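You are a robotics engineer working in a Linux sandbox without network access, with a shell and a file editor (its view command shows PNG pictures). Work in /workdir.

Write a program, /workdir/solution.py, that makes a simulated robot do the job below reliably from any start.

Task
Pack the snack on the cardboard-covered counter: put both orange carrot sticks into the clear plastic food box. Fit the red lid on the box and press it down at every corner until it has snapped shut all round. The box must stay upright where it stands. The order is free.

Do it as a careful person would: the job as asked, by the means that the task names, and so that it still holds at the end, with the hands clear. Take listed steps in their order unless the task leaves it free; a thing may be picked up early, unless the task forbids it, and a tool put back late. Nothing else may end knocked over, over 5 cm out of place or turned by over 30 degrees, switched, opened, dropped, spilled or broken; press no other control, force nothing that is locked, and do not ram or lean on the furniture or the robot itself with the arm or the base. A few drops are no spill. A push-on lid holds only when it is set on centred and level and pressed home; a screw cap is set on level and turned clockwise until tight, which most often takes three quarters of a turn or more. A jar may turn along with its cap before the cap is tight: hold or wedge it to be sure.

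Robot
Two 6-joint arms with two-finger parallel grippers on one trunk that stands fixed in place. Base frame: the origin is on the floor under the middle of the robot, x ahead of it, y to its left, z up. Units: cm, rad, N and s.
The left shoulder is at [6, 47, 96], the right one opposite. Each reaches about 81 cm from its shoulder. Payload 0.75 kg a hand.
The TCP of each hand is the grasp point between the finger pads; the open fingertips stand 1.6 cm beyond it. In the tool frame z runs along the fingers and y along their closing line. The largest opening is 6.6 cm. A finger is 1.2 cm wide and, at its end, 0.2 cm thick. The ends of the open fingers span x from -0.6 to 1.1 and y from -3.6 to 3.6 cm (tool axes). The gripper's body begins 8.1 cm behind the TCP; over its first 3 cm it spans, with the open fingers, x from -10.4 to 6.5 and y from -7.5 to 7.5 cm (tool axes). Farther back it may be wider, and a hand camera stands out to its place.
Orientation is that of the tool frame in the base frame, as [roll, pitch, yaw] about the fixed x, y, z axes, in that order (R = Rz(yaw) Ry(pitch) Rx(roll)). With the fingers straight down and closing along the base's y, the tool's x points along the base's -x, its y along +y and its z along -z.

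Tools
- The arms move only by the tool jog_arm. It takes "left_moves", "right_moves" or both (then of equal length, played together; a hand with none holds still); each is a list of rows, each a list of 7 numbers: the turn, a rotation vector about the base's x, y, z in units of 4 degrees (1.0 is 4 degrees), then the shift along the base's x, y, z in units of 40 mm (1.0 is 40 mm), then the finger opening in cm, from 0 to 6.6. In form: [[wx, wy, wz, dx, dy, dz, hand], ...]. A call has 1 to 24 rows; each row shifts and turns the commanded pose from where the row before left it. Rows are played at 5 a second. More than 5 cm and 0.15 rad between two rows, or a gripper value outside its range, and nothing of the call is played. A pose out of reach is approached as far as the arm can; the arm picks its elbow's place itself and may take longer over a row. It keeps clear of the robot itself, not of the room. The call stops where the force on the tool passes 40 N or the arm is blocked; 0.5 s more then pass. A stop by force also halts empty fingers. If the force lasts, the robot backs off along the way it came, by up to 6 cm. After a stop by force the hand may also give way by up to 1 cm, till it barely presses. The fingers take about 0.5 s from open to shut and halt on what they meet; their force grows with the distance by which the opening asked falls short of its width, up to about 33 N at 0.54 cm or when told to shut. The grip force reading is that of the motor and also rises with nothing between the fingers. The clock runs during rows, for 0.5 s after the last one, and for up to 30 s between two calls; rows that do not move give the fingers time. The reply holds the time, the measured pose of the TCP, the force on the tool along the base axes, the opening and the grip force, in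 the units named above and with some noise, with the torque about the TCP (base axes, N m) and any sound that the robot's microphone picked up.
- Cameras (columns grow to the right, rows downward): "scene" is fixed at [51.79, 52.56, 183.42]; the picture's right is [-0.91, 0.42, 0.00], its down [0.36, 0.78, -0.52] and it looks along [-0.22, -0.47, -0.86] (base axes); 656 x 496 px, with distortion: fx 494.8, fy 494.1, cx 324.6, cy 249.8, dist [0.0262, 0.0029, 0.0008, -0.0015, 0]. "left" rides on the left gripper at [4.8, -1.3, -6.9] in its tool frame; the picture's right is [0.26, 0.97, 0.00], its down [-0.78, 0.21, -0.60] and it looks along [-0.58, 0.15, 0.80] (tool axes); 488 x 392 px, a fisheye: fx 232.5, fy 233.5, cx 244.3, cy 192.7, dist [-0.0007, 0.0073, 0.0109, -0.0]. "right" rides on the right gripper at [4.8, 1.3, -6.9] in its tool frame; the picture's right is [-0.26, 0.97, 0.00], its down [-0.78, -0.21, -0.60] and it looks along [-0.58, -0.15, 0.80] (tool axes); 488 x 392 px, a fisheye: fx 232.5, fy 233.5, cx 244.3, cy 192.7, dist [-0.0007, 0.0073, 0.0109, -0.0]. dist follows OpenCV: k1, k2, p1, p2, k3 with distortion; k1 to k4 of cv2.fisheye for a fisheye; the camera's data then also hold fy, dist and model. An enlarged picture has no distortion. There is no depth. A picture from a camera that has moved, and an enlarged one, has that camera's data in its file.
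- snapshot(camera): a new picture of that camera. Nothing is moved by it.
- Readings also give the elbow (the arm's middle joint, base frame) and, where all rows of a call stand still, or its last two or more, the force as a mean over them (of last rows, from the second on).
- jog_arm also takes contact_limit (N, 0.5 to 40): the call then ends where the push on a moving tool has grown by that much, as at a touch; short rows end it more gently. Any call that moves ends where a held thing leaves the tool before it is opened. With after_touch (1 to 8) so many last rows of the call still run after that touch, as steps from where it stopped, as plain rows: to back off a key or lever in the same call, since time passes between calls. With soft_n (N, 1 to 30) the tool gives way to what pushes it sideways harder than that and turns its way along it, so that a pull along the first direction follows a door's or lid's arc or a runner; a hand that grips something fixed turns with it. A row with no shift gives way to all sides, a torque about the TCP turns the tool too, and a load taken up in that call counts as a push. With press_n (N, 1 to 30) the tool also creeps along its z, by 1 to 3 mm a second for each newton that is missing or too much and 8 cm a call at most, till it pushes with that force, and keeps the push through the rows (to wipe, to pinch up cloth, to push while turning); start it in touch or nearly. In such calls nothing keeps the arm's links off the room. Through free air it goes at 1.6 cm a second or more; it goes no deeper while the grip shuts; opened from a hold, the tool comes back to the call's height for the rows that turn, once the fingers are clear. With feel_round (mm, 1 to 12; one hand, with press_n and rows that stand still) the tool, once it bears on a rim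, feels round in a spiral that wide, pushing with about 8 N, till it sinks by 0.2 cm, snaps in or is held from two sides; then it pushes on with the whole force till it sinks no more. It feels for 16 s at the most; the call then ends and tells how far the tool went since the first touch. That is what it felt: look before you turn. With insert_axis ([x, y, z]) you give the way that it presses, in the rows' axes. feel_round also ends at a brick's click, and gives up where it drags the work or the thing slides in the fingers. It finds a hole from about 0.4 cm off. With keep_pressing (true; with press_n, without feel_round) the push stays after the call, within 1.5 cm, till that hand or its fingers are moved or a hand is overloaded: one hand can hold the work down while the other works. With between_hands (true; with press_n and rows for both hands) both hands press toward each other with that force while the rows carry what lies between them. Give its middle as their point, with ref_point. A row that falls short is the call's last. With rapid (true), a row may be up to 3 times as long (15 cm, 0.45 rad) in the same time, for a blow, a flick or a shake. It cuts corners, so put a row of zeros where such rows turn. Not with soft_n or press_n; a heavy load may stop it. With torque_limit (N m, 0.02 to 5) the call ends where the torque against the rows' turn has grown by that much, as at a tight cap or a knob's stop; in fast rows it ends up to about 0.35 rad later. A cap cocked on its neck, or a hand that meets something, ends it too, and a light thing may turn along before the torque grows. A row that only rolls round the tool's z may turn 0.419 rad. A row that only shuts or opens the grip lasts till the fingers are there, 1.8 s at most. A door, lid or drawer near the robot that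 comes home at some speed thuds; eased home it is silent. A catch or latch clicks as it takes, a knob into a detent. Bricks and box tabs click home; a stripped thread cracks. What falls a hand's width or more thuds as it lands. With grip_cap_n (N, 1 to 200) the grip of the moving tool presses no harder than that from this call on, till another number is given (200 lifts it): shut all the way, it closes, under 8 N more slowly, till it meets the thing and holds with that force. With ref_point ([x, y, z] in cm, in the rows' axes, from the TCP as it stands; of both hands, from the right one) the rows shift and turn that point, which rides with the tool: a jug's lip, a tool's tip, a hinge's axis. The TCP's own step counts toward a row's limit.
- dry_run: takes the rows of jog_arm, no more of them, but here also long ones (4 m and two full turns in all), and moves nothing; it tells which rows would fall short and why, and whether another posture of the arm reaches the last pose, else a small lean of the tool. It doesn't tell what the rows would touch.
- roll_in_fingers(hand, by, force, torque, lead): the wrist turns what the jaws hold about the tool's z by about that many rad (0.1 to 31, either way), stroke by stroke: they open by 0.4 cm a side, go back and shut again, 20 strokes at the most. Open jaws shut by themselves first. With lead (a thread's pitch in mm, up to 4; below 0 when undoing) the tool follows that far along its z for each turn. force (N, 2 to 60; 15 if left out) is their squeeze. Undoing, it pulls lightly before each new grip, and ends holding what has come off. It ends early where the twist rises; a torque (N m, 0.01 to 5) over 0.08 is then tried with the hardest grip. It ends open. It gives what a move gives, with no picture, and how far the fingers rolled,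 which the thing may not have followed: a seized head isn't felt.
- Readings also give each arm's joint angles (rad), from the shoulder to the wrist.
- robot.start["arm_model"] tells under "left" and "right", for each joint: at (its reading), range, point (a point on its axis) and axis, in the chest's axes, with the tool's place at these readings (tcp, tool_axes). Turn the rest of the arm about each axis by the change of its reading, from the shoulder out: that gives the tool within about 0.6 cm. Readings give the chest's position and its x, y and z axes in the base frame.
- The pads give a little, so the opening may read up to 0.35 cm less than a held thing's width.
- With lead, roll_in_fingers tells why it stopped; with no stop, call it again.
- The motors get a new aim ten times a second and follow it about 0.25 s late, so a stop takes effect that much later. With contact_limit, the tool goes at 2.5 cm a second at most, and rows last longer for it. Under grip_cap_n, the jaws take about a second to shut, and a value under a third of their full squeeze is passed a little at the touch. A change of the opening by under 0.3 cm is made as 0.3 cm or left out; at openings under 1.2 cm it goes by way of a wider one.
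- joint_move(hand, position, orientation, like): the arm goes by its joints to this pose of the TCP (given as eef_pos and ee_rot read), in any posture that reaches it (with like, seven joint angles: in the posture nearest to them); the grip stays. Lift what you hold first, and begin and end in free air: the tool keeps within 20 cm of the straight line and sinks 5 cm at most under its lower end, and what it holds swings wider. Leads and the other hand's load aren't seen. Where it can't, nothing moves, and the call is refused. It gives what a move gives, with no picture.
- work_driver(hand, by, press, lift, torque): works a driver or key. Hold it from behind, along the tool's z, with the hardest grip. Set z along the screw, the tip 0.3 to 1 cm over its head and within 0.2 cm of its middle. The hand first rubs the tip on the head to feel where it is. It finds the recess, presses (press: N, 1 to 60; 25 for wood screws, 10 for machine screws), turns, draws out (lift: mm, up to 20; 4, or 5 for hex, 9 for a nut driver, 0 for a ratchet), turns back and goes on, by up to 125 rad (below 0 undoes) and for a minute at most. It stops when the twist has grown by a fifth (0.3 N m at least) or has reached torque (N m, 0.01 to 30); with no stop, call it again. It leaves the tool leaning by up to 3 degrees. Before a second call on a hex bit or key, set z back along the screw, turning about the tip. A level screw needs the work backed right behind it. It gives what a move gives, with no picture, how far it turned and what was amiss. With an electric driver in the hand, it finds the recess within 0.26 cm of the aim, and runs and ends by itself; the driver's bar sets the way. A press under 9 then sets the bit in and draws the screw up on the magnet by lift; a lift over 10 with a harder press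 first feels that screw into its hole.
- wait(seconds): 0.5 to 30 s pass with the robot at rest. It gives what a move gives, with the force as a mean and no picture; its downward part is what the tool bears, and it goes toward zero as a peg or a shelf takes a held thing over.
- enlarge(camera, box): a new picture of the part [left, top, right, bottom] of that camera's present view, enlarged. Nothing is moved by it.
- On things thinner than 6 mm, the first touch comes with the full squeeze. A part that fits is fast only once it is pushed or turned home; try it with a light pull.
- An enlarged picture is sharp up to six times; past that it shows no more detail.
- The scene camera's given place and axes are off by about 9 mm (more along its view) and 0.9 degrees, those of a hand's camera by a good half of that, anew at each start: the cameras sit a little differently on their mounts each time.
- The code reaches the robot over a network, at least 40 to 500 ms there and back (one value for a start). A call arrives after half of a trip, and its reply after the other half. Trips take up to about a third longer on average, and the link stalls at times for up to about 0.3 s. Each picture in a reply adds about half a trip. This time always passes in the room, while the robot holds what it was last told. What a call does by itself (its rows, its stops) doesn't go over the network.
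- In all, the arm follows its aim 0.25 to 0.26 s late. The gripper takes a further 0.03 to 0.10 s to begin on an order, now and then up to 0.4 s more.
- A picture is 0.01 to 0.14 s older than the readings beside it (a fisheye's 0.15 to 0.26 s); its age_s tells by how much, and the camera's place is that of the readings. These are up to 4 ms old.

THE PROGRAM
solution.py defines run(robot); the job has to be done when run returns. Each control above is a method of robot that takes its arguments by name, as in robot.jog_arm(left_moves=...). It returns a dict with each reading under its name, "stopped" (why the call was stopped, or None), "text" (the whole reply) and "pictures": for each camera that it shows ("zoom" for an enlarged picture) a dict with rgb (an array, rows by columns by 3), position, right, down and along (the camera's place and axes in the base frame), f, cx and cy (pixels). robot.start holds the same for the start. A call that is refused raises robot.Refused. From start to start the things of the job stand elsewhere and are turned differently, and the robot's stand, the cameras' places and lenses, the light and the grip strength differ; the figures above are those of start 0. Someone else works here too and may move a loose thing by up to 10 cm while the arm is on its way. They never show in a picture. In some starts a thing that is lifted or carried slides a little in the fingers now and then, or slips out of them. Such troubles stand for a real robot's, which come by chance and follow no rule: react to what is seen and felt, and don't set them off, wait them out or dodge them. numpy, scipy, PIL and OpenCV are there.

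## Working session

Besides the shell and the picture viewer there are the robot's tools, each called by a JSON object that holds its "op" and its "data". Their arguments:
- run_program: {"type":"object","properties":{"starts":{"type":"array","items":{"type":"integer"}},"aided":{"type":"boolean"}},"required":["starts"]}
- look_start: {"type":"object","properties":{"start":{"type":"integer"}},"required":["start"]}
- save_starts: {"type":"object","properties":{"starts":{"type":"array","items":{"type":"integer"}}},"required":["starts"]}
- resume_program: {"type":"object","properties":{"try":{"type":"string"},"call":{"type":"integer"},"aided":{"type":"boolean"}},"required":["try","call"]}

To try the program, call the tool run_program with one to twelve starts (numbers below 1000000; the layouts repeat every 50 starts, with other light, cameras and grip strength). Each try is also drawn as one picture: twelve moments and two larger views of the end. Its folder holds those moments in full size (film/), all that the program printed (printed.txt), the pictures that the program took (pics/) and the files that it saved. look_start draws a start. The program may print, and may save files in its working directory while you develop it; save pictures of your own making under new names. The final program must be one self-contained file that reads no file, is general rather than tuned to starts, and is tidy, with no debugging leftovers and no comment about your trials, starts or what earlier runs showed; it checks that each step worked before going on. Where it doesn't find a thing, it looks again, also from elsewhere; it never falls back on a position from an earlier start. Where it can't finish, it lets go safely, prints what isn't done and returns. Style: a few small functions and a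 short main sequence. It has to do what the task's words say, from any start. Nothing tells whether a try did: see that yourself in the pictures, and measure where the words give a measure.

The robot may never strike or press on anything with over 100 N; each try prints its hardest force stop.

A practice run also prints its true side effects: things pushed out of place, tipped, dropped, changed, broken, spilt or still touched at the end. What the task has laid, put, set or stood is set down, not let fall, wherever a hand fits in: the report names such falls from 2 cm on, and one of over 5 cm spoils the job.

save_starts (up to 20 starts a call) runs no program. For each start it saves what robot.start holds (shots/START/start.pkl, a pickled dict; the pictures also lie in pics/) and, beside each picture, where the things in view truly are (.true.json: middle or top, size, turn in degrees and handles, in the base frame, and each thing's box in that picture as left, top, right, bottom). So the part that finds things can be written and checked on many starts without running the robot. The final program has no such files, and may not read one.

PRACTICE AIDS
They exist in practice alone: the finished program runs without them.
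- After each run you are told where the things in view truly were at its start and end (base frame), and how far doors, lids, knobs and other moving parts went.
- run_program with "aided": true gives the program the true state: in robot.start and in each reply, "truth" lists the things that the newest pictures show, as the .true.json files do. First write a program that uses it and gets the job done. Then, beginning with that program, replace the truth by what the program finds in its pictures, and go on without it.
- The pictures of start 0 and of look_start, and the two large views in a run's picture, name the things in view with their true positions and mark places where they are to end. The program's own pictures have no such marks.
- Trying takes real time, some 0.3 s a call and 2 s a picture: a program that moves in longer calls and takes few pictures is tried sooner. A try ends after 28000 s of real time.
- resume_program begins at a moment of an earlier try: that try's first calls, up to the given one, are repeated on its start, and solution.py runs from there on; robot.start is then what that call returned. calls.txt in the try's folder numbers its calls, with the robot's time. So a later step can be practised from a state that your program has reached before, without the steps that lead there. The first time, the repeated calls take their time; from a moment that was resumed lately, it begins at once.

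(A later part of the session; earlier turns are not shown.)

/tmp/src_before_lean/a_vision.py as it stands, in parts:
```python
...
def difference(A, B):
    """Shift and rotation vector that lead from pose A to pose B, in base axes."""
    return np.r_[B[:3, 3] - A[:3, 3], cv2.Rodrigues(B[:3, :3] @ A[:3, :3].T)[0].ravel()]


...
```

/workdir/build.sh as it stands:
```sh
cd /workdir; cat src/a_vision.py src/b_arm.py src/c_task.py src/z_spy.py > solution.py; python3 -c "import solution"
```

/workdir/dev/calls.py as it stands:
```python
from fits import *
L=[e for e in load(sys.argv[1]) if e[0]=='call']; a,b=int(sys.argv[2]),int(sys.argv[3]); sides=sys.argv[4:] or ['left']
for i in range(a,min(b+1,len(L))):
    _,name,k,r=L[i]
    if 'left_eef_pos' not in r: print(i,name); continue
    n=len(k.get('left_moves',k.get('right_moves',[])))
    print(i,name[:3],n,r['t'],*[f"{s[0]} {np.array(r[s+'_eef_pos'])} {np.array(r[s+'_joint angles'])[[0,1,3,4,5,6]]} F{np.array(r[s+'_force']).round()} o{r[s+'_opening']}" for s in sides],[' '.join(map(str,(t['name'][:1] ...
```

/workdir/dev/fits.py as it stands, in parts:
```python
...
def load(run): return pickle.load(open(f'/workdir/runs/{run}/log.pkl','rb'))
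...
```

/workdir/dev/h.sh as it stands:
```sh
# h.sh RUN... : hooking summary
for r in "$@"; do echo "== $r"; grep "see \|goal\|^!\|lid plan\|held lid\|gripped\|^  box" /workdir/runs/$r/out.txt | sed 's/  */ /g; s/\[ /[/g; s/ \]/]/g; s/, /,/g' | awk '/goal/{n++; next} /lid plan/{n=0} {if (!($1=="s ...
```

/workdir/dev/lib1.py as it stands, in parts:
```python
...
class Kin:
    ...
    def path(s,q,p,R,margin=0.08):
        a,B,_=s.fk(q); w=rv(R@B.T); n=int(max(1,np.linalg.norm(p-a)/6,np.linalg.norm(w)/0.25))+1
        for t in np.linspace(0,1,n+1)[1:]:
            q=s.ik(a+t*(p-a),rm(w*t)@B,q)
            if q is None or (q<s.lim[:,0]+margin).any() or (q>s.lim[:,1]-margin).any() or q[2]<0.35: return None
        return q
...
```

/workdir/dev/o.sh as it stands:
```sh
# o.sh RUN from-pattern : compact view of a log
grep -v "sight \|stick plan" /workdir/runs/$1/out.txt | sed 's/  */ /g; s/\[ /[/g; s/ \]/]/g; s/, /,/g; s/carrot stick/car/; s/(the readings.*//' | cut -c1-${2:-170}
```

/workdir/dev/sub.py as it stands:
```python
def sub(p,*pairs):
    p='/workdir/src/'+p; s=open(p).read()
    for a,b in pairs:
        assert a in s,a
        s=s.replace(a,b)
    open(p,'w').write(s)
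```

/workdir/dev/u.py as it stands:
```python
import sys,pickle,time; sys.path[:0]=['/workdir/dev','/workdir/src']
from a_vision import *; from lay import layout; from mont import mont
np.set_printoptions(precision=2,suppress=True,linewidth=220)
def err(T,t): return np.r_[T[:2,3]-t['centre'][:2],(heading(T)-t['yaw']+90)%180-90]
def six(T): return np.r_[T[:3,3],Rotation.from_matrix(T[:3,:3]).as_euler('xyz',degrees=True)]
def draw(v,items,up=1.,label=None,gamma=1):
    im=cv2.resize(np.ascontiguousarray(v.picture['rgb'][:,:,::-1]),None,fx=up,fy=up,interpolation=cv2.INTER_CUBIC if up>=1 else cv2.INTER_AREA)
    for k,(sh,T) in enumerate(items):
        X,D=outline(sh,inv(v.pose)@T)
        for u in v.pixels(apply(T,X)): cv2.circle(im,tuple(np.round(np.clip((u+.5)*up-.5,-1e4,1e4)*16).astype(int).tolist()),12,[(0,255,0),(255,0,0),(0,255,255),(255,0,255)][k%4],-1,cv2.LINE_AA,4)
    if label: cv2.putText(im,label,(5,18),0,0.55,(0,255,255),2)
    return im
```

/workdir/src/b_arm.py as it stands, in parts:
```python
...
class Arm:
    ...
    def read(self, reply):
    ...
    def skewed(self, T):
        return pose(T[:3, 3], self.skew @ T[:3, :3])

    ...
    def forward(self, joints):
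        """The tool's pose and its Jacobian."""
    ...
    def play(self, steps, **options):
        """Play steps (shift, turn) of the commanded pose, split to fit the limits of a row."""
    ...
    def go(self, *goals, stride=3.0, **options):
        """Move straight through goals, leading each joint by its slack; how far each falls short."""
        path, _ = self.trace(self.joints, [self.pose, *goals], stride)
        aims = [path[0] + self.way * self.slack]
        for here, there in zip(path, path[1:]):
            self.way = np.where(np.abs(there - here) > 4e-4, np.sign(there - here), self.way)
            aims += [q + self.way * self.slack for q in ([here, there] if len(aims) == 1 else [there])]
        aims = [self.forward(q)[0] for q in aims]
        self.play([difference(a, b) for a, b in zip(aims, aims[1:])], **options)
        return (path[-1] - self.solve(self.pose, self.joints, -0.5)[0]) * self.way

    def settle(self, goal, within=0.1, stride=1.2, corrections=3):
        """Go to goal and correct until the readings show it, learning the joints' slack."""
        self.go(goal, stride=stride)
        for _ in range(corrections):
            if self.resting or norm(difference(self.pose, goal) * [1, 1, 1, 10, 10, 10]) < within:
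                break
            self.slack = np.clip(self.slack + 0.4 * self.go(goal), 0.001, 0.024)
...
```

```bash
cd /workdir/dev && python3 calls.py 053_start177 84 95 left | cut -c1-200; echo; python3 calls.py 053_start177 127 137 left | cut -c1-200; echo; python3 calls.py 053_start163 194 207 right | cut -c1-220
```

```text
84 jog 5 164.1 l [ 52.03   9.25 103.12] [ 0.65  0.72  0.61  0.1   1.5  -0.01] F[ -4.   2. -11.] o1.1 ['f 48.5 -2.9 94.5 -90 0', 'l 36.0 -27.0 93.3 -90 0'] 
85 jog 10 166.7 l [ 33.41   6.28 106.41] [ 0.98  0.12  1.5  -0.02  1.02 -0.81] F[ 12. -17.   7.] o1.1 ['f 48.5 -2.9 94.5 -90 0', 'l 36.0 -27.0 93.3 -90 0'] 
86 wai 0 167.9 l [ 33.35   6.35 106.39] [ 0.98  0.11  1.5  -0.02  1.02 -0.81] F[ 12. -16.   6.] o1.1 ['f 48.5 -2.9 94.5 -90 0', 'l 36.0 -27.0 93.3 -90 0'] 
87 snapshot
88 wai 0 175.7 l [ 33.26   6.41 106.41] [ 0.99  0.11  1.51 -0.02  1.02 -0.81] F[  7. -11.   2.] o1.1 ['f 48.5 -2.9 94.5 -90 0', 'l 36.0 -27.0 93.3 -90 0'] 
89 snapshot
90 jog 8 178.7 l [ 48.88  -2.27 103.06] [ 0.79  0.74  0.66  0.25  1.16 -0.48] F[-24.  23.  -8.] o1.1 ['f 48.5 -2.9 94.5 -90 0', 'l 36.0 -27.0 93.3 -90 0'] 
91 jog 3 179.9 l [ 48.98  -2.05 105.26] [ 0.78  0.73  0.62  0.26  1.18 -0.48] F[ 17. -17.   3.] o1.1 ['f 48.5 -2.9 94.5 -90 0', 'l 36.0 -27.0 93.3 -90 0'] 
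92 jog 2 181.2 l [ 48.86  -1.93 104.72] [ 0.78  0.72  0.64  0.27  1.18 -0.48] F[-20.  20. -12.] o1.1 ['f 48.5 -2.9 94.5 -90 0', 'l 36.0 -27.0 93.3 -90 0'] stopped in row 2 (left hand): the force on th
93 jog 2 182.3 l [ 48.97  -1.93 104.83] [ 0.78  0.72  0.64  0.26  1.17 -0.48] F[ 22. -20.   7.] o1.1 ['f 48.5 -2.9 94.5 -90 0', 'l 36.0 -27.0 93.3 -90 0'] 
94 jog 10 185.0 l [51.67  9.55 95.22] [ 0.67  0.7   0.9   0.07  1.28 -0.02] F[ 28. -22.   4.] o1.1 ['f 48.5 -2.9 94.5 -90 0', 'l 36.0 -27.0 93.3 -90 0'] 
95 jog 2 186.0 l [51.69  9.35 94.82] [ 0.66  0.71  0.89  0.08  1.28 -0.02] F[-25.  18.  -6.] o1.1 ['f 48.5 -2.9 94.5 -90 0', 'l 36.0 -27.0 93.3 -90 0'] 

127 jog 10 249.1 l [52.24  9.29 93.34] [ 0.65  0.79  0.79  0.1   1.36 -0.05] F[-20.  15.  -2.] o3.16 ['f 48.3 -3.3 94.5 -89 0', 'l 36.0 -27.0 93.3 -90 0'] 
128 jog 3 250.6 l [52.28  9.32 93.34] [ 0.65  0.79  0.78  0.1   1.36 -0.05] F[-7.  4.  4.] o1.1 ['f 48.3 -3.3 94.5 -89 0', 'l 36.0 -27.0 93.3 -90 0'] 
129 jog 4 252.2 l [52.03  9.55 94.59] [ 0.65  0.82  0.68  0.1   1.47 -0.04] F[ 3. -2. -6.] o1.1 ['f 48.3 -3.3 94.5 -89 0', 'l 36.0 -27.0 93.3 -90 0'] 
130 jog 4 253.6 l [ 52.07   9.38 102.62] [ 0.65  0.73  0.6   0.1   1.51 -0.02] F[ 0. -1. -7.] o1.1 ['f 48.3 -3.3 94.5 -89 0', 'l 36.0 -27.0 93.3 -90 0'] 
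131 jog 18 254.8 l [ 51.69   9.46 103.59] [ 0.65  0.69  0.64  0.1   1.49 -0.03] F[-28.  21. -14.] o1.1 ['f 48.3 -3.3 94.5 -89 0', 'l 36.0 -27.0 93.3 -90 0'] stopped in row 3 (left hand): the force on 
132 jog 9 257.4 l [52.26  9.44 93.68] [ 0.65  0.81  0.74  0.09  1.41 -0.04] F[-20.  15.  -4.] o1.07 ['f 48.3 -3.3 94.5 -89 0', 'l 36.0 -27.0 93.3 -90 0'] 
133 jog 2 258.5 l [52.37  9.29 94.5 ] [ 0.65  0.81  0.71  0.1   1.42 -0.04] F[ -3.   2. -10.] o1.07 ['f 48.3 -3.3 94.5 -89 0', 'l 36.0 -27.0 93.3 -90 0'] 
134 jog 2 260.1 l [52.31  9.19 95.34] [ 0.65  0.79  0.72  0.1   1.42 -0.04] F[-22.  15.  -8.] o1.07 ['f 48.3 -3.3 94.5 -89 0', 'l 36.0 -27.0 93.3 -90 0'] stopped in row 2 (left hand): the force on the
135 jog 2 261.1 l [52.4   9.32 94.74] [ 0.65  0.79  0.74  0.09  1.4  -0.04] F[ 29. -22.   6.] o1.07 ['f 48.3 -3.3 94.5 -89 0', 'l 36.0 -27.0 93.3 -90 0'] 
136 jog 2 262.2 l [52.11  9.3  94.7 ] [ 0.65  0.79  0.74  0.1   1.41 -0.04] F[-2.  1. -8.] o1.07 ['f 48.3 -3.3 94.5 -89 0', 'l 36.0 -27.0 93.3 -90 0'] 
137 jog 2 263.3 l [52.09  9.31 94.4 ] [ 0.65  0.8   0.74  0.1   1.41 -0.04] F[-19.  14.  -3.] o1.07 ['f 48.3 -3.3 94.5 -89 0', 'l 36.0 -27.0 93.3 -90 0'] 

194 snapshot
195 jog 4 357.6 r [ 33.78 -32.73  93.76] [ 0.35 -0.41  2.76  2.33  0.27 -0.61] F[-11.  -3.   0.] o3.15 ['f 47.4 -9.9 94.5 -19 0', 'l 41.0 -27.0 93.3 -90 0'] 
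196 jog 2 358.6 r [ 34.43 -32.36  94.93] [ 0.35 -0.42  2.74  2.3   0.28 -0.56] F[ 1. -1. -8.] o3.15 ['f 47.4 -9.9 94.5 -19 0', 'l 41.0 -27.0 93.3 -90 0'] 
197 jog 2 359.6 r [ 34.45 -32.5   95.05] [ 0.34 -0.42  2.74  2.26  0.28 -0.53] F[10.  2. -3.] o3.15 ['f 47.4 -9.9 94.5 -19 0', 'l 41.0 -27.0 93.3 -90 0'] 
198 jog 2 360.7 r [ 34.24 -32.51  94.44] [ 0.34 -0.41  2.74  2.23  0.28 -0.52] F[-1.  4.  4.] o3.15 ['f 47.4 -9.9 94.5 -19 0', 'l 41.0 -27.0 93.3 -90 0'] 
199 wai 0 361.8 r [ 34.2  -32.54  94.39] [ 0.34 -0.41  2.74  2.23  0.28 -0.52] F[-0.  2.  5.] o3.15 ['f 47.4 -9.9 94.5 -19 0', 'l 41.0 -27.0 93.3 -90 0'] 
200 snapshot
201 jog 2 363.1 r [ 34.99 -31.83  93.88] [ 0.37 -0.35  2.73  2.49  0.3  -0.76] F[-11.  -5.   2.] o3.15 ['f 47.4 -9.9 94.5 -19 0', 'l 41.0 -27.0 93.3 -90 0'] 
202 wai 0 364.2 r [ 35.08 -31.79  93.87] [ 0.37 -0.35  2.73  2.5   0.3  -0.76] F[-10.  -5.   2.] o3.15 ['f 47.4 -9.9 94.5 -19 0', 'l 41.0 -27.0 93.3 -90 0'] 
203 snapshot
204 jog 2 365.8 r [ 35.72 -31.65  93.66] [ 0.36 -0.31  2.72  2.52  0.33 -0.78] F[8. 2. 0.] o3.15 ['f 47.4 -9.9 94.5 -19 0', 'l 41.0 -27.0 93.3 -90 0'] stopped in row 2 (right hand): the force on the tool passed its limit
205 jog 15 369.4 r [ 35.68 -31.66  93.64] [ 0.36 -0.31  2.72  2.52  0.33 -0.78] F[6. 1. 1.] o3.12 ['f 47.4 -9.9 94.5 -19 0', 'l 41.0 -27.0 93.3 -90 0'] 
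206 jog 4 370.9 r [ 32.78 -33.57  95.78] [ 0.3  -0.54  2.77  1.91  0.26 -0.2 ] F[12.  3. -0.] o3.15 ['f 47.4 -9.9 94.5 -19 0', 'l 41.0 -27.0 93.3 -90 0'] 
207 jog 4 372.3 r [ 32.7  -33.69 103.2 ] [ 0.3  -0.73  2.59  0.71  0.38  1.05] F[  3.   6. -10.] o3.15 ['f 47.4 -9.9 94.5 -19 0', 'l 41.0 -27.0 93.3 -90 0'] 
```

```bash
cd /workdir/dev && cat > t95.py <<'E'
from fits import *
import glob,os
n=0
for d in sorted(glob.glob('/workdir/runs/0[3-5]*_start*')):
    r=os.path.basename(d)
    if not os.path.exists(d+'/out.txt'): continue
    n+=1
    if 'passed its limit' not in open(d+'/out.txt').read() and 'blocked' not in open(d+'/out.txt').read(): continue
    L=[e for e in load(r) if e[0]=='call']
    for i,(_,name,k,x) in enumerate(L):
        if x.get('stopped') and 'left the tool' not in x['stopped']:
            s='left' if 'left_moves' in k else 'right'
            print(r,i,s,np.array(x[s+'_eef_pos']),np.array(x[s+'_joint angles'])[[0,1,3,4,5,6]],np.array(x[s+'_force']).round(),x[s+'_opening'],'press' if 'press_n' in k else '',x['stopped'][11:20],x['stopped'][30:50])
print(n)
E
python3 t95.py
```

```text
031_start61 161 left [38.22  4.63 99.91] [ 0.92  0.37  1.31  0.    1.1  -0.01] [-3.  5. -2.] 0.0 press row 12 (l  the force on the to
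033_start63 20 right [54.91 -4.72 98.68] [ 0.71  0.79  0.66 -0.    1.21  0.02] [3. 2. 3.] 0.0  row 3 (ri  the force on the to
042_start114 121 right [ 37.96 -17.34  95.47] [ 0.43  0.78  1.13  0.88  2.04 -0.83] [-1. -0.  1.] 3.2  row 3 (ri  the force on the to
042_start114 152 right [ 38.28 -17.24  95.79] [ 0.43  0.81  1.07  0.9   2.09 -0.78] [23.  9.  5.] 3.2  row 4 (ri  the force on the to
042_start114 178 right [ 38.55 -17.97  95.43] [ 0.41  0.79  1.1   0.87  2.06 -0.8 ] [-8. -4.  0.] 3.2  row 3 (ri  the force on the to
042_start114 239 right [ 39.69 -17.56  95.93] [ 0.4   0.84  1.02  0.93  2.1  -0.81] [-13.  -4.   1.] 3.2  row 5 (ri  the force on the to
042_start116 103 left [ 30.48  -8.06 102.71] [ 1.22  0.71  0.65 -0.21  1.44  1.45] [-6. 20. -7.] 2.08  row 2 (le the force on the too
043_start122 179 right [ 40.8    0.73 104.62] [ 1.21  0.65  0.93 -0.95  1.37  0.46] [ 5. 16.  4.] 1.93  row 4 (ri  the force on the to
050_start127 50 left [ 49.51  -1.01 101.03] [ 0.85  0.76  0.66 -0.06  1.19 -1.13] [-18.  22.  -9.] 2.07  row 2 (le the force on the too
052_start127 49 left [ 49.52  -2.35 101.94] [ 0.89  0.75  0.68 -0.13  1.11 -1.15] [-3.  5. -3.] 1.09  row 3 (le the force on the too
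053_start163 204 right [ 35.72 -31.65  93.66] [ 0.36 -0.31  2.72  2.52  0.33 -0.78] [8. 2. 0.] 3.15  row 2 (ri  the force on the to
053_start177 92 left [ 48.86  -1.93 104.72] [ 0.78  0.72  0.64  0.27  1.18 -0.48] [-20.  20. -12.] 1.1  row 2 (le the force on the too
053_start177 131 left [ 51.69   9.46 103.59] [ 0.65  0.69  0.64  0.1   1.49 -0.03] [-28.  21. -14.] 1.1  row 3 (le the force on the too
053_start177 134 left [52.31  9.19 95.34] [ 0.65  0.79  0.72  0.1   1.42 -0.04] [-22.  15.  -8.] 1.07  row 2 (le the force on the too
86
```

```bash
cd /workdir/dev && python3 - <<'E'
from sub import sub
sub('b_arm.py',("""        self.play([difference(a, b) for a, b in zip(aims, aims[1:])], **options)
        return""","""        try:
            self.play([difference(a, b) for a, b in zip(aims, aims[1:])], **options)
        except Trouble as trouble:  # with the elbow nearly straight, friction reads as a large force: go on more slowly
            if 'force' not in str(trouble) or self.joints[2] > 0.9 or stride < 0.8:
                raise
            print('! going on', trouble)
            rest = path[norm(np.subtract(path[:-1], self.joints), axis=1).argmin() + 1:]
            return self.go(*(self.skewed(self.forward(q)[0]) for q in rest), stride=stride / 2)
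        return"""))
E
cd .. && sh build.sh && python3 dev/fake.py 0 | tail -3
```

```text
! sticks seen 2.00 2 70.50000000000031
! end 178 173.69999999999916
 3.5476038455963135
```

{"op": "run_program", "data": {"starts": [177,227,277,213], "aided": true}}

```text
start 177: the program ran to its end; ended at 371 s after 230 calls; force stops 0; side effects: none; picture: runs/054_start177/film.png
truly, at the start (base frame, cm): carrot stick middle [50.7, 9.7, 92.0], turned -35.0 degrees; food box middle [48.0, -3.7, 94.5], turned -95.0 degrees; carrot stick middle [47.3, 24.0, 92.0], turned 85.0 degrees; lid middle [36.0, -27.0, 93.3], turned -90.0 degrees; battery pack middle [56.9, 1.0, 94.1], turned -90.0 degrees; outer right hinge screw middle [59.7, 13.6, 94.6], slid to 0.0 (shut 0.0, open 1.2); inner right hinge screw middle [59.7, 18.4, 94.6], slid to 0.0 (shut 0.0, open 1.2); right door hinge middle [61.8, 16.0, 93.8], slid to -0.0 (shut 0.0, open 0.8)
truly, at the end (base frame, cm): carrot stick middle [49.3, -2.6, 92.4], turned -96.0 degrees; food box middle [46.8, -2.0, 94.5], turned -93.0 degrees; carrot stick middle [47.6, -1.3, 92.4], turned 76.0 degrees; countertop sample middle [43.0, -68.5, 94.5], turned -90.0 degrees; countertop sample middle [42.9, -68.6, 92.5], turned -93.0 degrees
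truly, parts that move: outer right hinge screw slides from 0 (shut) to 12 (open) mm: 0 at the start, 0 to 0 on the way, 0 at the end; inner right hinge screw slides from 0 (shut) to 12 (open) mm: 0 at the start, 0 to 0 on the way, 0 at the end; right door hinge slides from 0 (shut) to 8 (open) mm: -0 at the start, -0 to -0 on the way, -0 at the end; cordless driver trigger slides from 0 (shut) to 8 (open) mm: -0 at the start, -0 to -0 on the way, -0 at the end; driver bit turns from 0 (shut) to 360 (open) degrees: -0 at the start, -0 to -0 on the way, -0 at the end; driver direction switch turns from 0 (shut) to 50 (open) degrees: 0 at the start, 0 to 0 on the way, 0 at the end; left door hinge slides from 0 (shut) to 8 (open) mm: -0 at the start, -0 to -0 on the way, -0 at the end; outer left hinge screw slides from 0 (shut) to 12 (open) mm: 0 at the start, 0 to 0 on the way, 0 at the end
! sticks seen 0.00 0 20.9
! sticks seen 0.97 1 104.1
! sticks seen 2.02 2 186.2
! end 230 370.9

start 227: the program ran to its end; ended at 374 s after 229 calls; force stops 1, the hardest at 40 N; side effects: none; picture: runs/054_start227/film.png
truly, at the start (base frame, cm): carrot stick middle [50.7, 9.7, 92.0], turned -35.0 degrees; food box middle [48.0, -3.7, 94.5], turned -95.0 degrees; carrot stick middle [47.3, 24.0, 92.0], turned 85.0 degrees; lid middle [36.0, -27.0, 93.3], turned -90.0 degrees; battery pack middle [56.9, 1.0, 94.1], turned -90.0 degrees; marked template strip middle [60.0, 73.0, 91.6], turned -90.0 degrees; outer left hinge screw middle [59.7, 44.4, 94.6], slid to 0.0 (shut 0.0, open 1.2)
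truly, at the end (base frame, cm): carrot stick middle [49.1, -3.4, 92.4], turned -101.0 degrees; food box middle [47.0, -3.1, 94.5], turned -95.0 degrees; carrot stick middle [47.7, -2.3, 92.4], turned 79.0 degrees; countertop sample middle [43.0, -68.5, 94.5], turned -90.0 degrees; countertop sample middle [43.0, -68.6, 92.5], turned -92.0 degrees
truly, parts that move: outer left hinge screw slides from 0 (shut) to 12 (open) mm: 0 at the start, 0 to 0 on the way, 0 at the end; cordless driver trigger slides from 0 (shut) to 8 (open) mm: -0 at the start, -0 to -0 on the way, -0 at the end; outer right hinge screw slides from 0 (shut) to 12 (open) mm: 0 at the start, 0 to 0 on the way, 0 at the end; driver bit turns from 0 (shut) to 360 (open) degrees: -0 at the start, -0 to -0 on the way, -0 at the end; right door hinge slides from 0 (shut) to 8 (open) mm: -0 at the start, -0 to -0 on the way, -0 at the end; driver direction switch turns from 0 (shut) to 50 (open) degrees: 0 at the start, 0 to 0 on the way, 0 at the end; inner left hinge screw slides from 0 (shut) to 12 (open) mm: 0 at the start, 0 to 0 on the way, 0 at the end; inner right hinge screw slides from 0 (shut) to 12 (open) mm: 0 at the start, 0 to 0 on the way, 0 at the end
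! sticks seen 0.00 0 19.9
! sticks seen 0.95 1 108.5
! going on the left arm was stopped: stopped in row 3 (left hand): the force on the tool passed its limit at 40 N (the readings are from after the stop); the commanded pose is now the measured one
! sticks seen 2.10 2 194.3
! end 229 373.7

start 277: the program ran to its end; ended at 369 s after 218 calls; force stops 0; side effects: none; picture: runs/054_start277/film.png
truly, at the start (base frame, cm): carrot stick middle [50.7, 9.7, 92.0], turned -35.0 degrees; food box middle [48.0, -3.7, 94.5], turned -95.0 degrees; carrot stick middle [47.3, 24.0, 92.0], turned 85.0 degrees; lid middle [36.0, -27.0, 93.3], turned -90.0 degrees; battery pack middle [56.9, 1.0, 94.1], turned -90.0 degrees; outer right hinge screw middle [59.7, 13.6, 94.6], slid to 0.0 (shut 0.0, open 1.2); inner right hinge screw middle [59.7, 18.4, 94.6], slid to 0.0 (shut 0.0, open 1.2); right door hinge middle [61.8, 16.0, 93.8], slid to -0.0 (shut 0.0, open 0.8)
truly, at the end (base frame, cm): carrot stick middle [48.6, -2.3, 93.5], turned -98.0 degrees; food box middle [47.0, -1.8, 94.5], turned -90.0 degrees; carrot stick middle [48.9, -3.3, 92.4], turned 80.0 degrees; countertop sample middle [43.0, -68.5, 94.5], turned -90.0 degrees; countertop sample middle [43.0, -68.6, 92.5], turned -92.0 degrees
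truly, parts that move: outer right hinge screw slides from 0 (shut) to 12 (open) mm: 0 at the start, 0 to 0 on the way, 0 at the end; inner right hinge screw slides from 0 (shut) to 12 (open) mm: 0 at the start, 0 to 0 on the way, 0 at the end; right door hinge slides from 0 (shut) to 8 (open) mm: -0 at the start, -0 to -0 on the way, -0 at the end; cordless driver trigger slides from 0 (shut) to 8 (open) mm: -0 at the start, -0 to -0 on the way, -0 at the end; driver bit turns from 0 (shut) to 360 (open) degrees: -0 at the start, -0 to -0 on the way, -0 at the end; inner left hinge screw slides from 0 (shut) to 12 (open) mm: 0 at the start, 0 to 0 on the way, 0 at the end; left door hinge slides from 0 (shut) to 8 (open) mm: -0 at the start, -0 to -0 on the way, -0 at the end; outer left hinge screw slides from 0 (shut) to 12 (open) mm: 0 at the start, 0 to 0 on the way, 0 at the end
! sticks seen 0.00 0 20.6
! sticks seen 0.98 1 112.5
! sticks seen 1.39 2 200.7
! end 218 368.7

start 213: the program ran to its end; ended at 616 s after 290 calls; force stops 0; side effects: none; picture: runs/054_start213/film.png
truly, at the start (base frame, cm): carrot stick middle [45.1, 15.4, 92.0], turned 32.0 degrees; food box middle [47.5, -9.7, 94.5], turned -20.0 degrees; carrot stick middle [44.2, 24.9, 92.0], turned 99.0 degrees; lid middle [41.0, -27.0, 93.3], turned -90.0 degrees; battery pack middle [61.9, 1.0, 94.1], turned -90.0 degrees; outer right hinge screw middle [64.7, 13.6, 94.6], slid to 0.0 (shut 0.0, open 1.2); inner right hinge screw middle [64.7, 18.4, 94.6], slid to 0.0 (shut 0.0, open 1.2)
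truly, at the end (base frame, cm): carrot stick middle [48.1, -11.3, 92.4], turned -19.0 degrees; food box middle [47.3, -12.0, 94.5], turned -20.0 degrees; carrot stick middle [47.7, -12.5, 92.5], turned 161.0 degrees; countertop sample middle [48.0, -68.5, 94.5], turned -90.0 degrees; countertop sample middle [47.9, -68.6, 92.5], turned -93.0 degrees
truly, parts that move: outer right hinge screw slides from 0 (shut) to 12 (open) mm: 0 at the start, 0 to 0 on the way, 0 at the end; inner right hinge screw slides from 0 (shut) to 12 (open) mm: 0 at the start, 0 to 0 on the way, 0 at the end; cordless driver trigger slides from 0 (shut) to 8 (open) mm: -0 at the start, -0 to -0 on the way, -0 at the end; driver bit turns from 0 (shut) to 360 (open) degrees: -0 at the start, -0 to -0 on the way, -0 at the end; right door hinge slides from 0 (shut) to 8 (open) mm: -0 at the start, -0 to -0 on the way, -0 at the end; driver direction switch turns from 0 (shut) to 50 (open) degrees: 0 at the start, 0 to 0 on the way, 0 at the end; left door hinge slides from 0 (shut) to 8 (open) mm: -0 at the start, -0 to -0 on the way, -0 at the end; inner left hinge screw slides from 0 (shut) to 12 (open) mm: 0 at the start, 0 to 0 on the way, 0 at the end
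! sticks seen 0.00 0 22.7
! sticks seen 0.00 0 117.0
! sticks seen 0.81 1 201.6
! sticks seen 0.79 1 304.8
! sticks seen 1.65 2 383.5
! end 290 615.5
```

```bash
cd /workdir && grep -h "close box" runs/05[34]_*/out.txt | sed 's/  */ /g' | awk '{print}' | cut -c1-120 | sort -t']' -k2,2 | head -16; sh dev/o.sh 053_start139 150 | head -14; sh dev/o.sh 053_start139 150 | grep -B8 -A4 rubbed
```

```text
 close box [ 45.64 5.24 97.6 0. -0. 161.04] 0.03 [(44.9, 3.4, 94.5, 163.0, 0)]
 close box [ 47.12 5.98 97.06 -0.03 0.01 161.1 ] 0.20 [(44.9, 3.4, 94.5, 163.0, 0)]
 close box [33.2 -7.72 97.55 0.03 0.03 8.48] 0.27 [(33.5, -7.8, 94.5, -168.0, 0)]
 close box [47.86 -2.16 97.19 0.13 -0.13 86.37] 0.42 [(47.9, -3.0, 94.5, -90.0, 0)]
 close box [43.22 -1.49 96.89 -0.02 -0.07 46.97] 0.47 [(43.5, -1.5, 94.5, 45.0, 0)]
 close box [48.32 -3.08 97.16 0.01 0.08 82.07] 0.49 [(48.1, -3.5, 94.5, -95.0, 0)]
 close box [ 47.6 -10.98 97.67 -0.12 -0.13 162.03] 0.50 [(47.5, -9.7, 94.5, -20.0, 0)]
 close box [43.97 -1.78 97.06 0.24 0.43 44.17] 0.53 [(43.9, -2.2, 94.5, 45.0, 0)]
 close box [44.76 -2.69 95.07 0. 0.16 44.16] 0.54 [(43.9, -2.2, 94.5, 45.0, 0)]
 close box [48.06 -3.37 97.27 0.03 -0.01 82.08] 0.63 [(48.0, -3.7, 94.5, -95.0, 0)]
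 close box [48.19 -3.31 97.36 -0. 0.01 81.87] 0.63 [(48.0, -3.7, 94.5, -95.0, 0)]
 close box [ 37.33 4.16 97. 0.03 0.5 137.31] 0.65 [(36.9, 4.5, 94.5, -42.0, 0)]
 close box [ 37.36 4.15 97. 0.04 0.36 137.31] 0.65 [(36.9, 4.5, 94.5, -42.0, 0)]
 close box [47.84 -3.3 97.11 -0.15 0.16 81.9 ] 0.66 [(48.0, -3.7, 94.5, -95.0, 0)]
 close box [48.38 -3.07 97.29 0.24 0.12 87.57] 0.66 [(48.3, -3.3, 94.5, -89.0, 0)]
 close box [39.02 2.7 97.52 0.01 0.02 14.8 ] 0.68 [(38.7, 1.9, 94.5, 14.0, 0)]
find box [47.1 3.09 99.02 0. 0. 163.26] left 3 6.2
 found [44.73 3.79 97.82 0. 0. 162.92] [(44.9,3.4,94.5,163.0,0)] skew [5.02 -1.05 -0.03]
! sticks seen 0.00 0 25.5
find car [45.87 30.73 92.59 0. 0. 102.14] left 10 29.1
 found [45.44 31.93 92.48 0. 0. 99.86] [(46.2,19.9,92.0,6.0,0),(45.0,31.4,92.0,100.0,0)] skew [5.02 -1.05 -0.03]
 close car [45.82 31.76 92.41 -0.05 -0.22 100.85] 0.77 [(46.2,19.9,92.0,6.0,0),(45.0,31.4,92.0,100.0,0)]
 close car [45.5 31.57 92.39 -0.02 -0.23 101.31] 0.73 [(46.2,19.9,92.0,6.0,0),(45.0,31.4,92.0,100.0,0)]
 gripped 1.11 93.49 [(46.2,19.9,92.0,6.0,0),(45.3,31.4,92.1,98.0,2)]
 held [-0.05 0.03 -0.02 0.26 -2.82 -0.24] 0.86 1.08 [(46.2,19.9,92.0,6.0,0),(46.0,14.1,110.6,162.0,5)]
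 close box [47.12 5.98 97.06 -0.03 0.01 161.1] 0.20 [(44.9,3.4,94.5,163.0,0)]
 close box [45.64 5.24 97.6 0. -0. 161.04] 0.03 [(44.9,3.4,94.5,163.0,0)]
! the box is no longer where it was 37 76.8
find box [44.73 3.79 97.82 0. 0. 162.92] left 50 104.9
 found [44.88 3.76 98. 0. 0. 162.6] [(44.9,3.4,94.5,163.0,0)] skew [4.87 -1.27 -0.23]
 see [0.56 -0.24 2.23 -9.76 0.06 -0.28] 0.85 true [0.03 -0.1 2.1] 0 tilt 10 182
 goal [0.45 -0.6 1.75 -9.5 0. 0.]
 see [0.45 -0.54 1.78 -9.59 0.11 0.15] 0.88 true [0.03 -0.1 1.7] 0 tilt 10 184
 see [0.34 -0.76 1.29 -2.28 -3.69 0.35] 0.97 true [0.03 -0.1 1.2] 0 tilt 4 187
 close lid [45.46 1.98 98.55 -6.23 -4.15 -14.86] 0.87 [(45.2,2.7,97.9,-18.0,4)]
 pressed 0 0 [0.48 0.01 -0.49 174.83 34.8 -116.82] [10.0,13.1,3.4] [(45.2,2.6,97.6,-18.0,0)] [(45.2,2.6,94.5,162.0,0)]
 >> 201 361.8 ['heard: snap']
 see [0.49 -0.86 0.94 0.67 -0.85 0.05] 0.95 true [-0.03 0.1 0.9] 0 tilt 0 202
! rubbed [0.49 -0.86 0.94 0.67 -0.85 0.05] true [-0.03 0.1 0.9] 0 tilt 0 [(45.2,2.6,94.5,162.0,0)]
 close lid [45.05 2.42 99.04 -0.89 0.65 162.75] 0.67 [(45.2,2.5,97.6,-18.0,0)]
 pressed 5.2 1.8 [5.2 1.83 -0.37 -178.62 21.76 -34.5] [10.0,-12.7,15.5] [(45.3,2.5,97.6,-18.0,0)] [(45.3,2.5,94.5,163.0,0)]
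 close lid [45.24 2.49 99.04 -0.97 0.84 162.72] 0.65 [(45.3,2.5,97.6,-18.0,0)]
 pressed -5.2 -1.8 [-5.65 -1.67 -0.45 -178.57 37.49 -26.61] [11.3,-10.2,15.6] [(45.5,2.3,97.6,-18.0,0)] [(45.4,2.4,94.6,162.0,0)]
```

```bash
cd /workdir && sh dev/h.sh 053_start116 | head -70
```

```text
== 053_start116
 ! sticks seen 0.00 0 25.7
  gripped 1.08 93.1 [(41.3,4.7,92.0,-65.0,0),(35.6,29.6,92.0,42.0,0)]
 ! sticks seen 0.76 1 136.4
  gripped 1.08 92.94 [(41.3,4.7,92.1,-65.0,0),(32.5,-9.0,92.4,-170.0,0)]
 ! sticks seen 1.45 2 232.6
  lid plan -20 0 0 [0,0] True 0.4
  gripped 1.92 93.58 [(30.8,-27.0,93.4,-90.0,1)]
 ! the lid is not held properly 130 283.6
 ! the right arm was stopped: stopped in row 3 (right hand): the held thing left the tool; the commanded pose is now the measured 
  lid plan -20 0 0 [0,0] True 0.4
  gripped 1.92 93.61 [(29.1,-26.9,93.4,-90.0,1)]
0  see [0.03 1.01 7.37 -15.53 -7.78 -0.08] 0.85 true [-0.31 -0.06 6.2] 0 tilt 16 167
  box [-0.02 -0.03 0. -0.01 -0.01 0.06] 0.66
3  see [0.26 0.79 3.04 -9.98 -5.39 0.12] 0.93 true [-0.02 -0.2 1.8] 1 tilt 10 180
4  see [0.61 0.87 2.75 -7.87 -3.03 -1.53] 0.97 true [0.08 -0.31 1.5] 1 tilt 7 183
 ! the lid has caught on the box 183 383.6
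  lid plan -10 0 0 [0,0] True 0.4
  gripped 1.92 93.57 [(29.0,-26.7,93.4,-91.0,1)]
0  see [0.18 -0.08 5.6 -19.62 -9.17 -0.58] 0.85 true [-0.19 0.21 5.4] 0 tilt 23 231
  box [-0.01 -0. -0. 0.02 -0.01 0.03] 0.66
3  see [0.16 0.75 2.95 -10.21 -4.63 -0.17] 0.97 true [0.14 -0.81 2.8] 1 tilt 12 249
4  see [0.47 0.94 2.24 -9.96 0.15 0.31] 0.96 true [-0.07 -1. 2.1] 1 tilt 11 251
5  see [0.48 -0.12 2.07 -9.67 -0.23 -0.05] 0.96 true [0.09 -0.11 1.9] 0 tilt 11 254
6  see [0.47 -0.5 1.72 -9.49 -0.37 0.09] 0.94 true [-0.01 -0.1 1.6] 0 tilt 10 256
6  see [0.51 -0.88 0.99 0.79 0.57 0.25] 0.95 true [0.01 0.1 0.9] 0 tilt 0 259
 ! end 317 622.4
```

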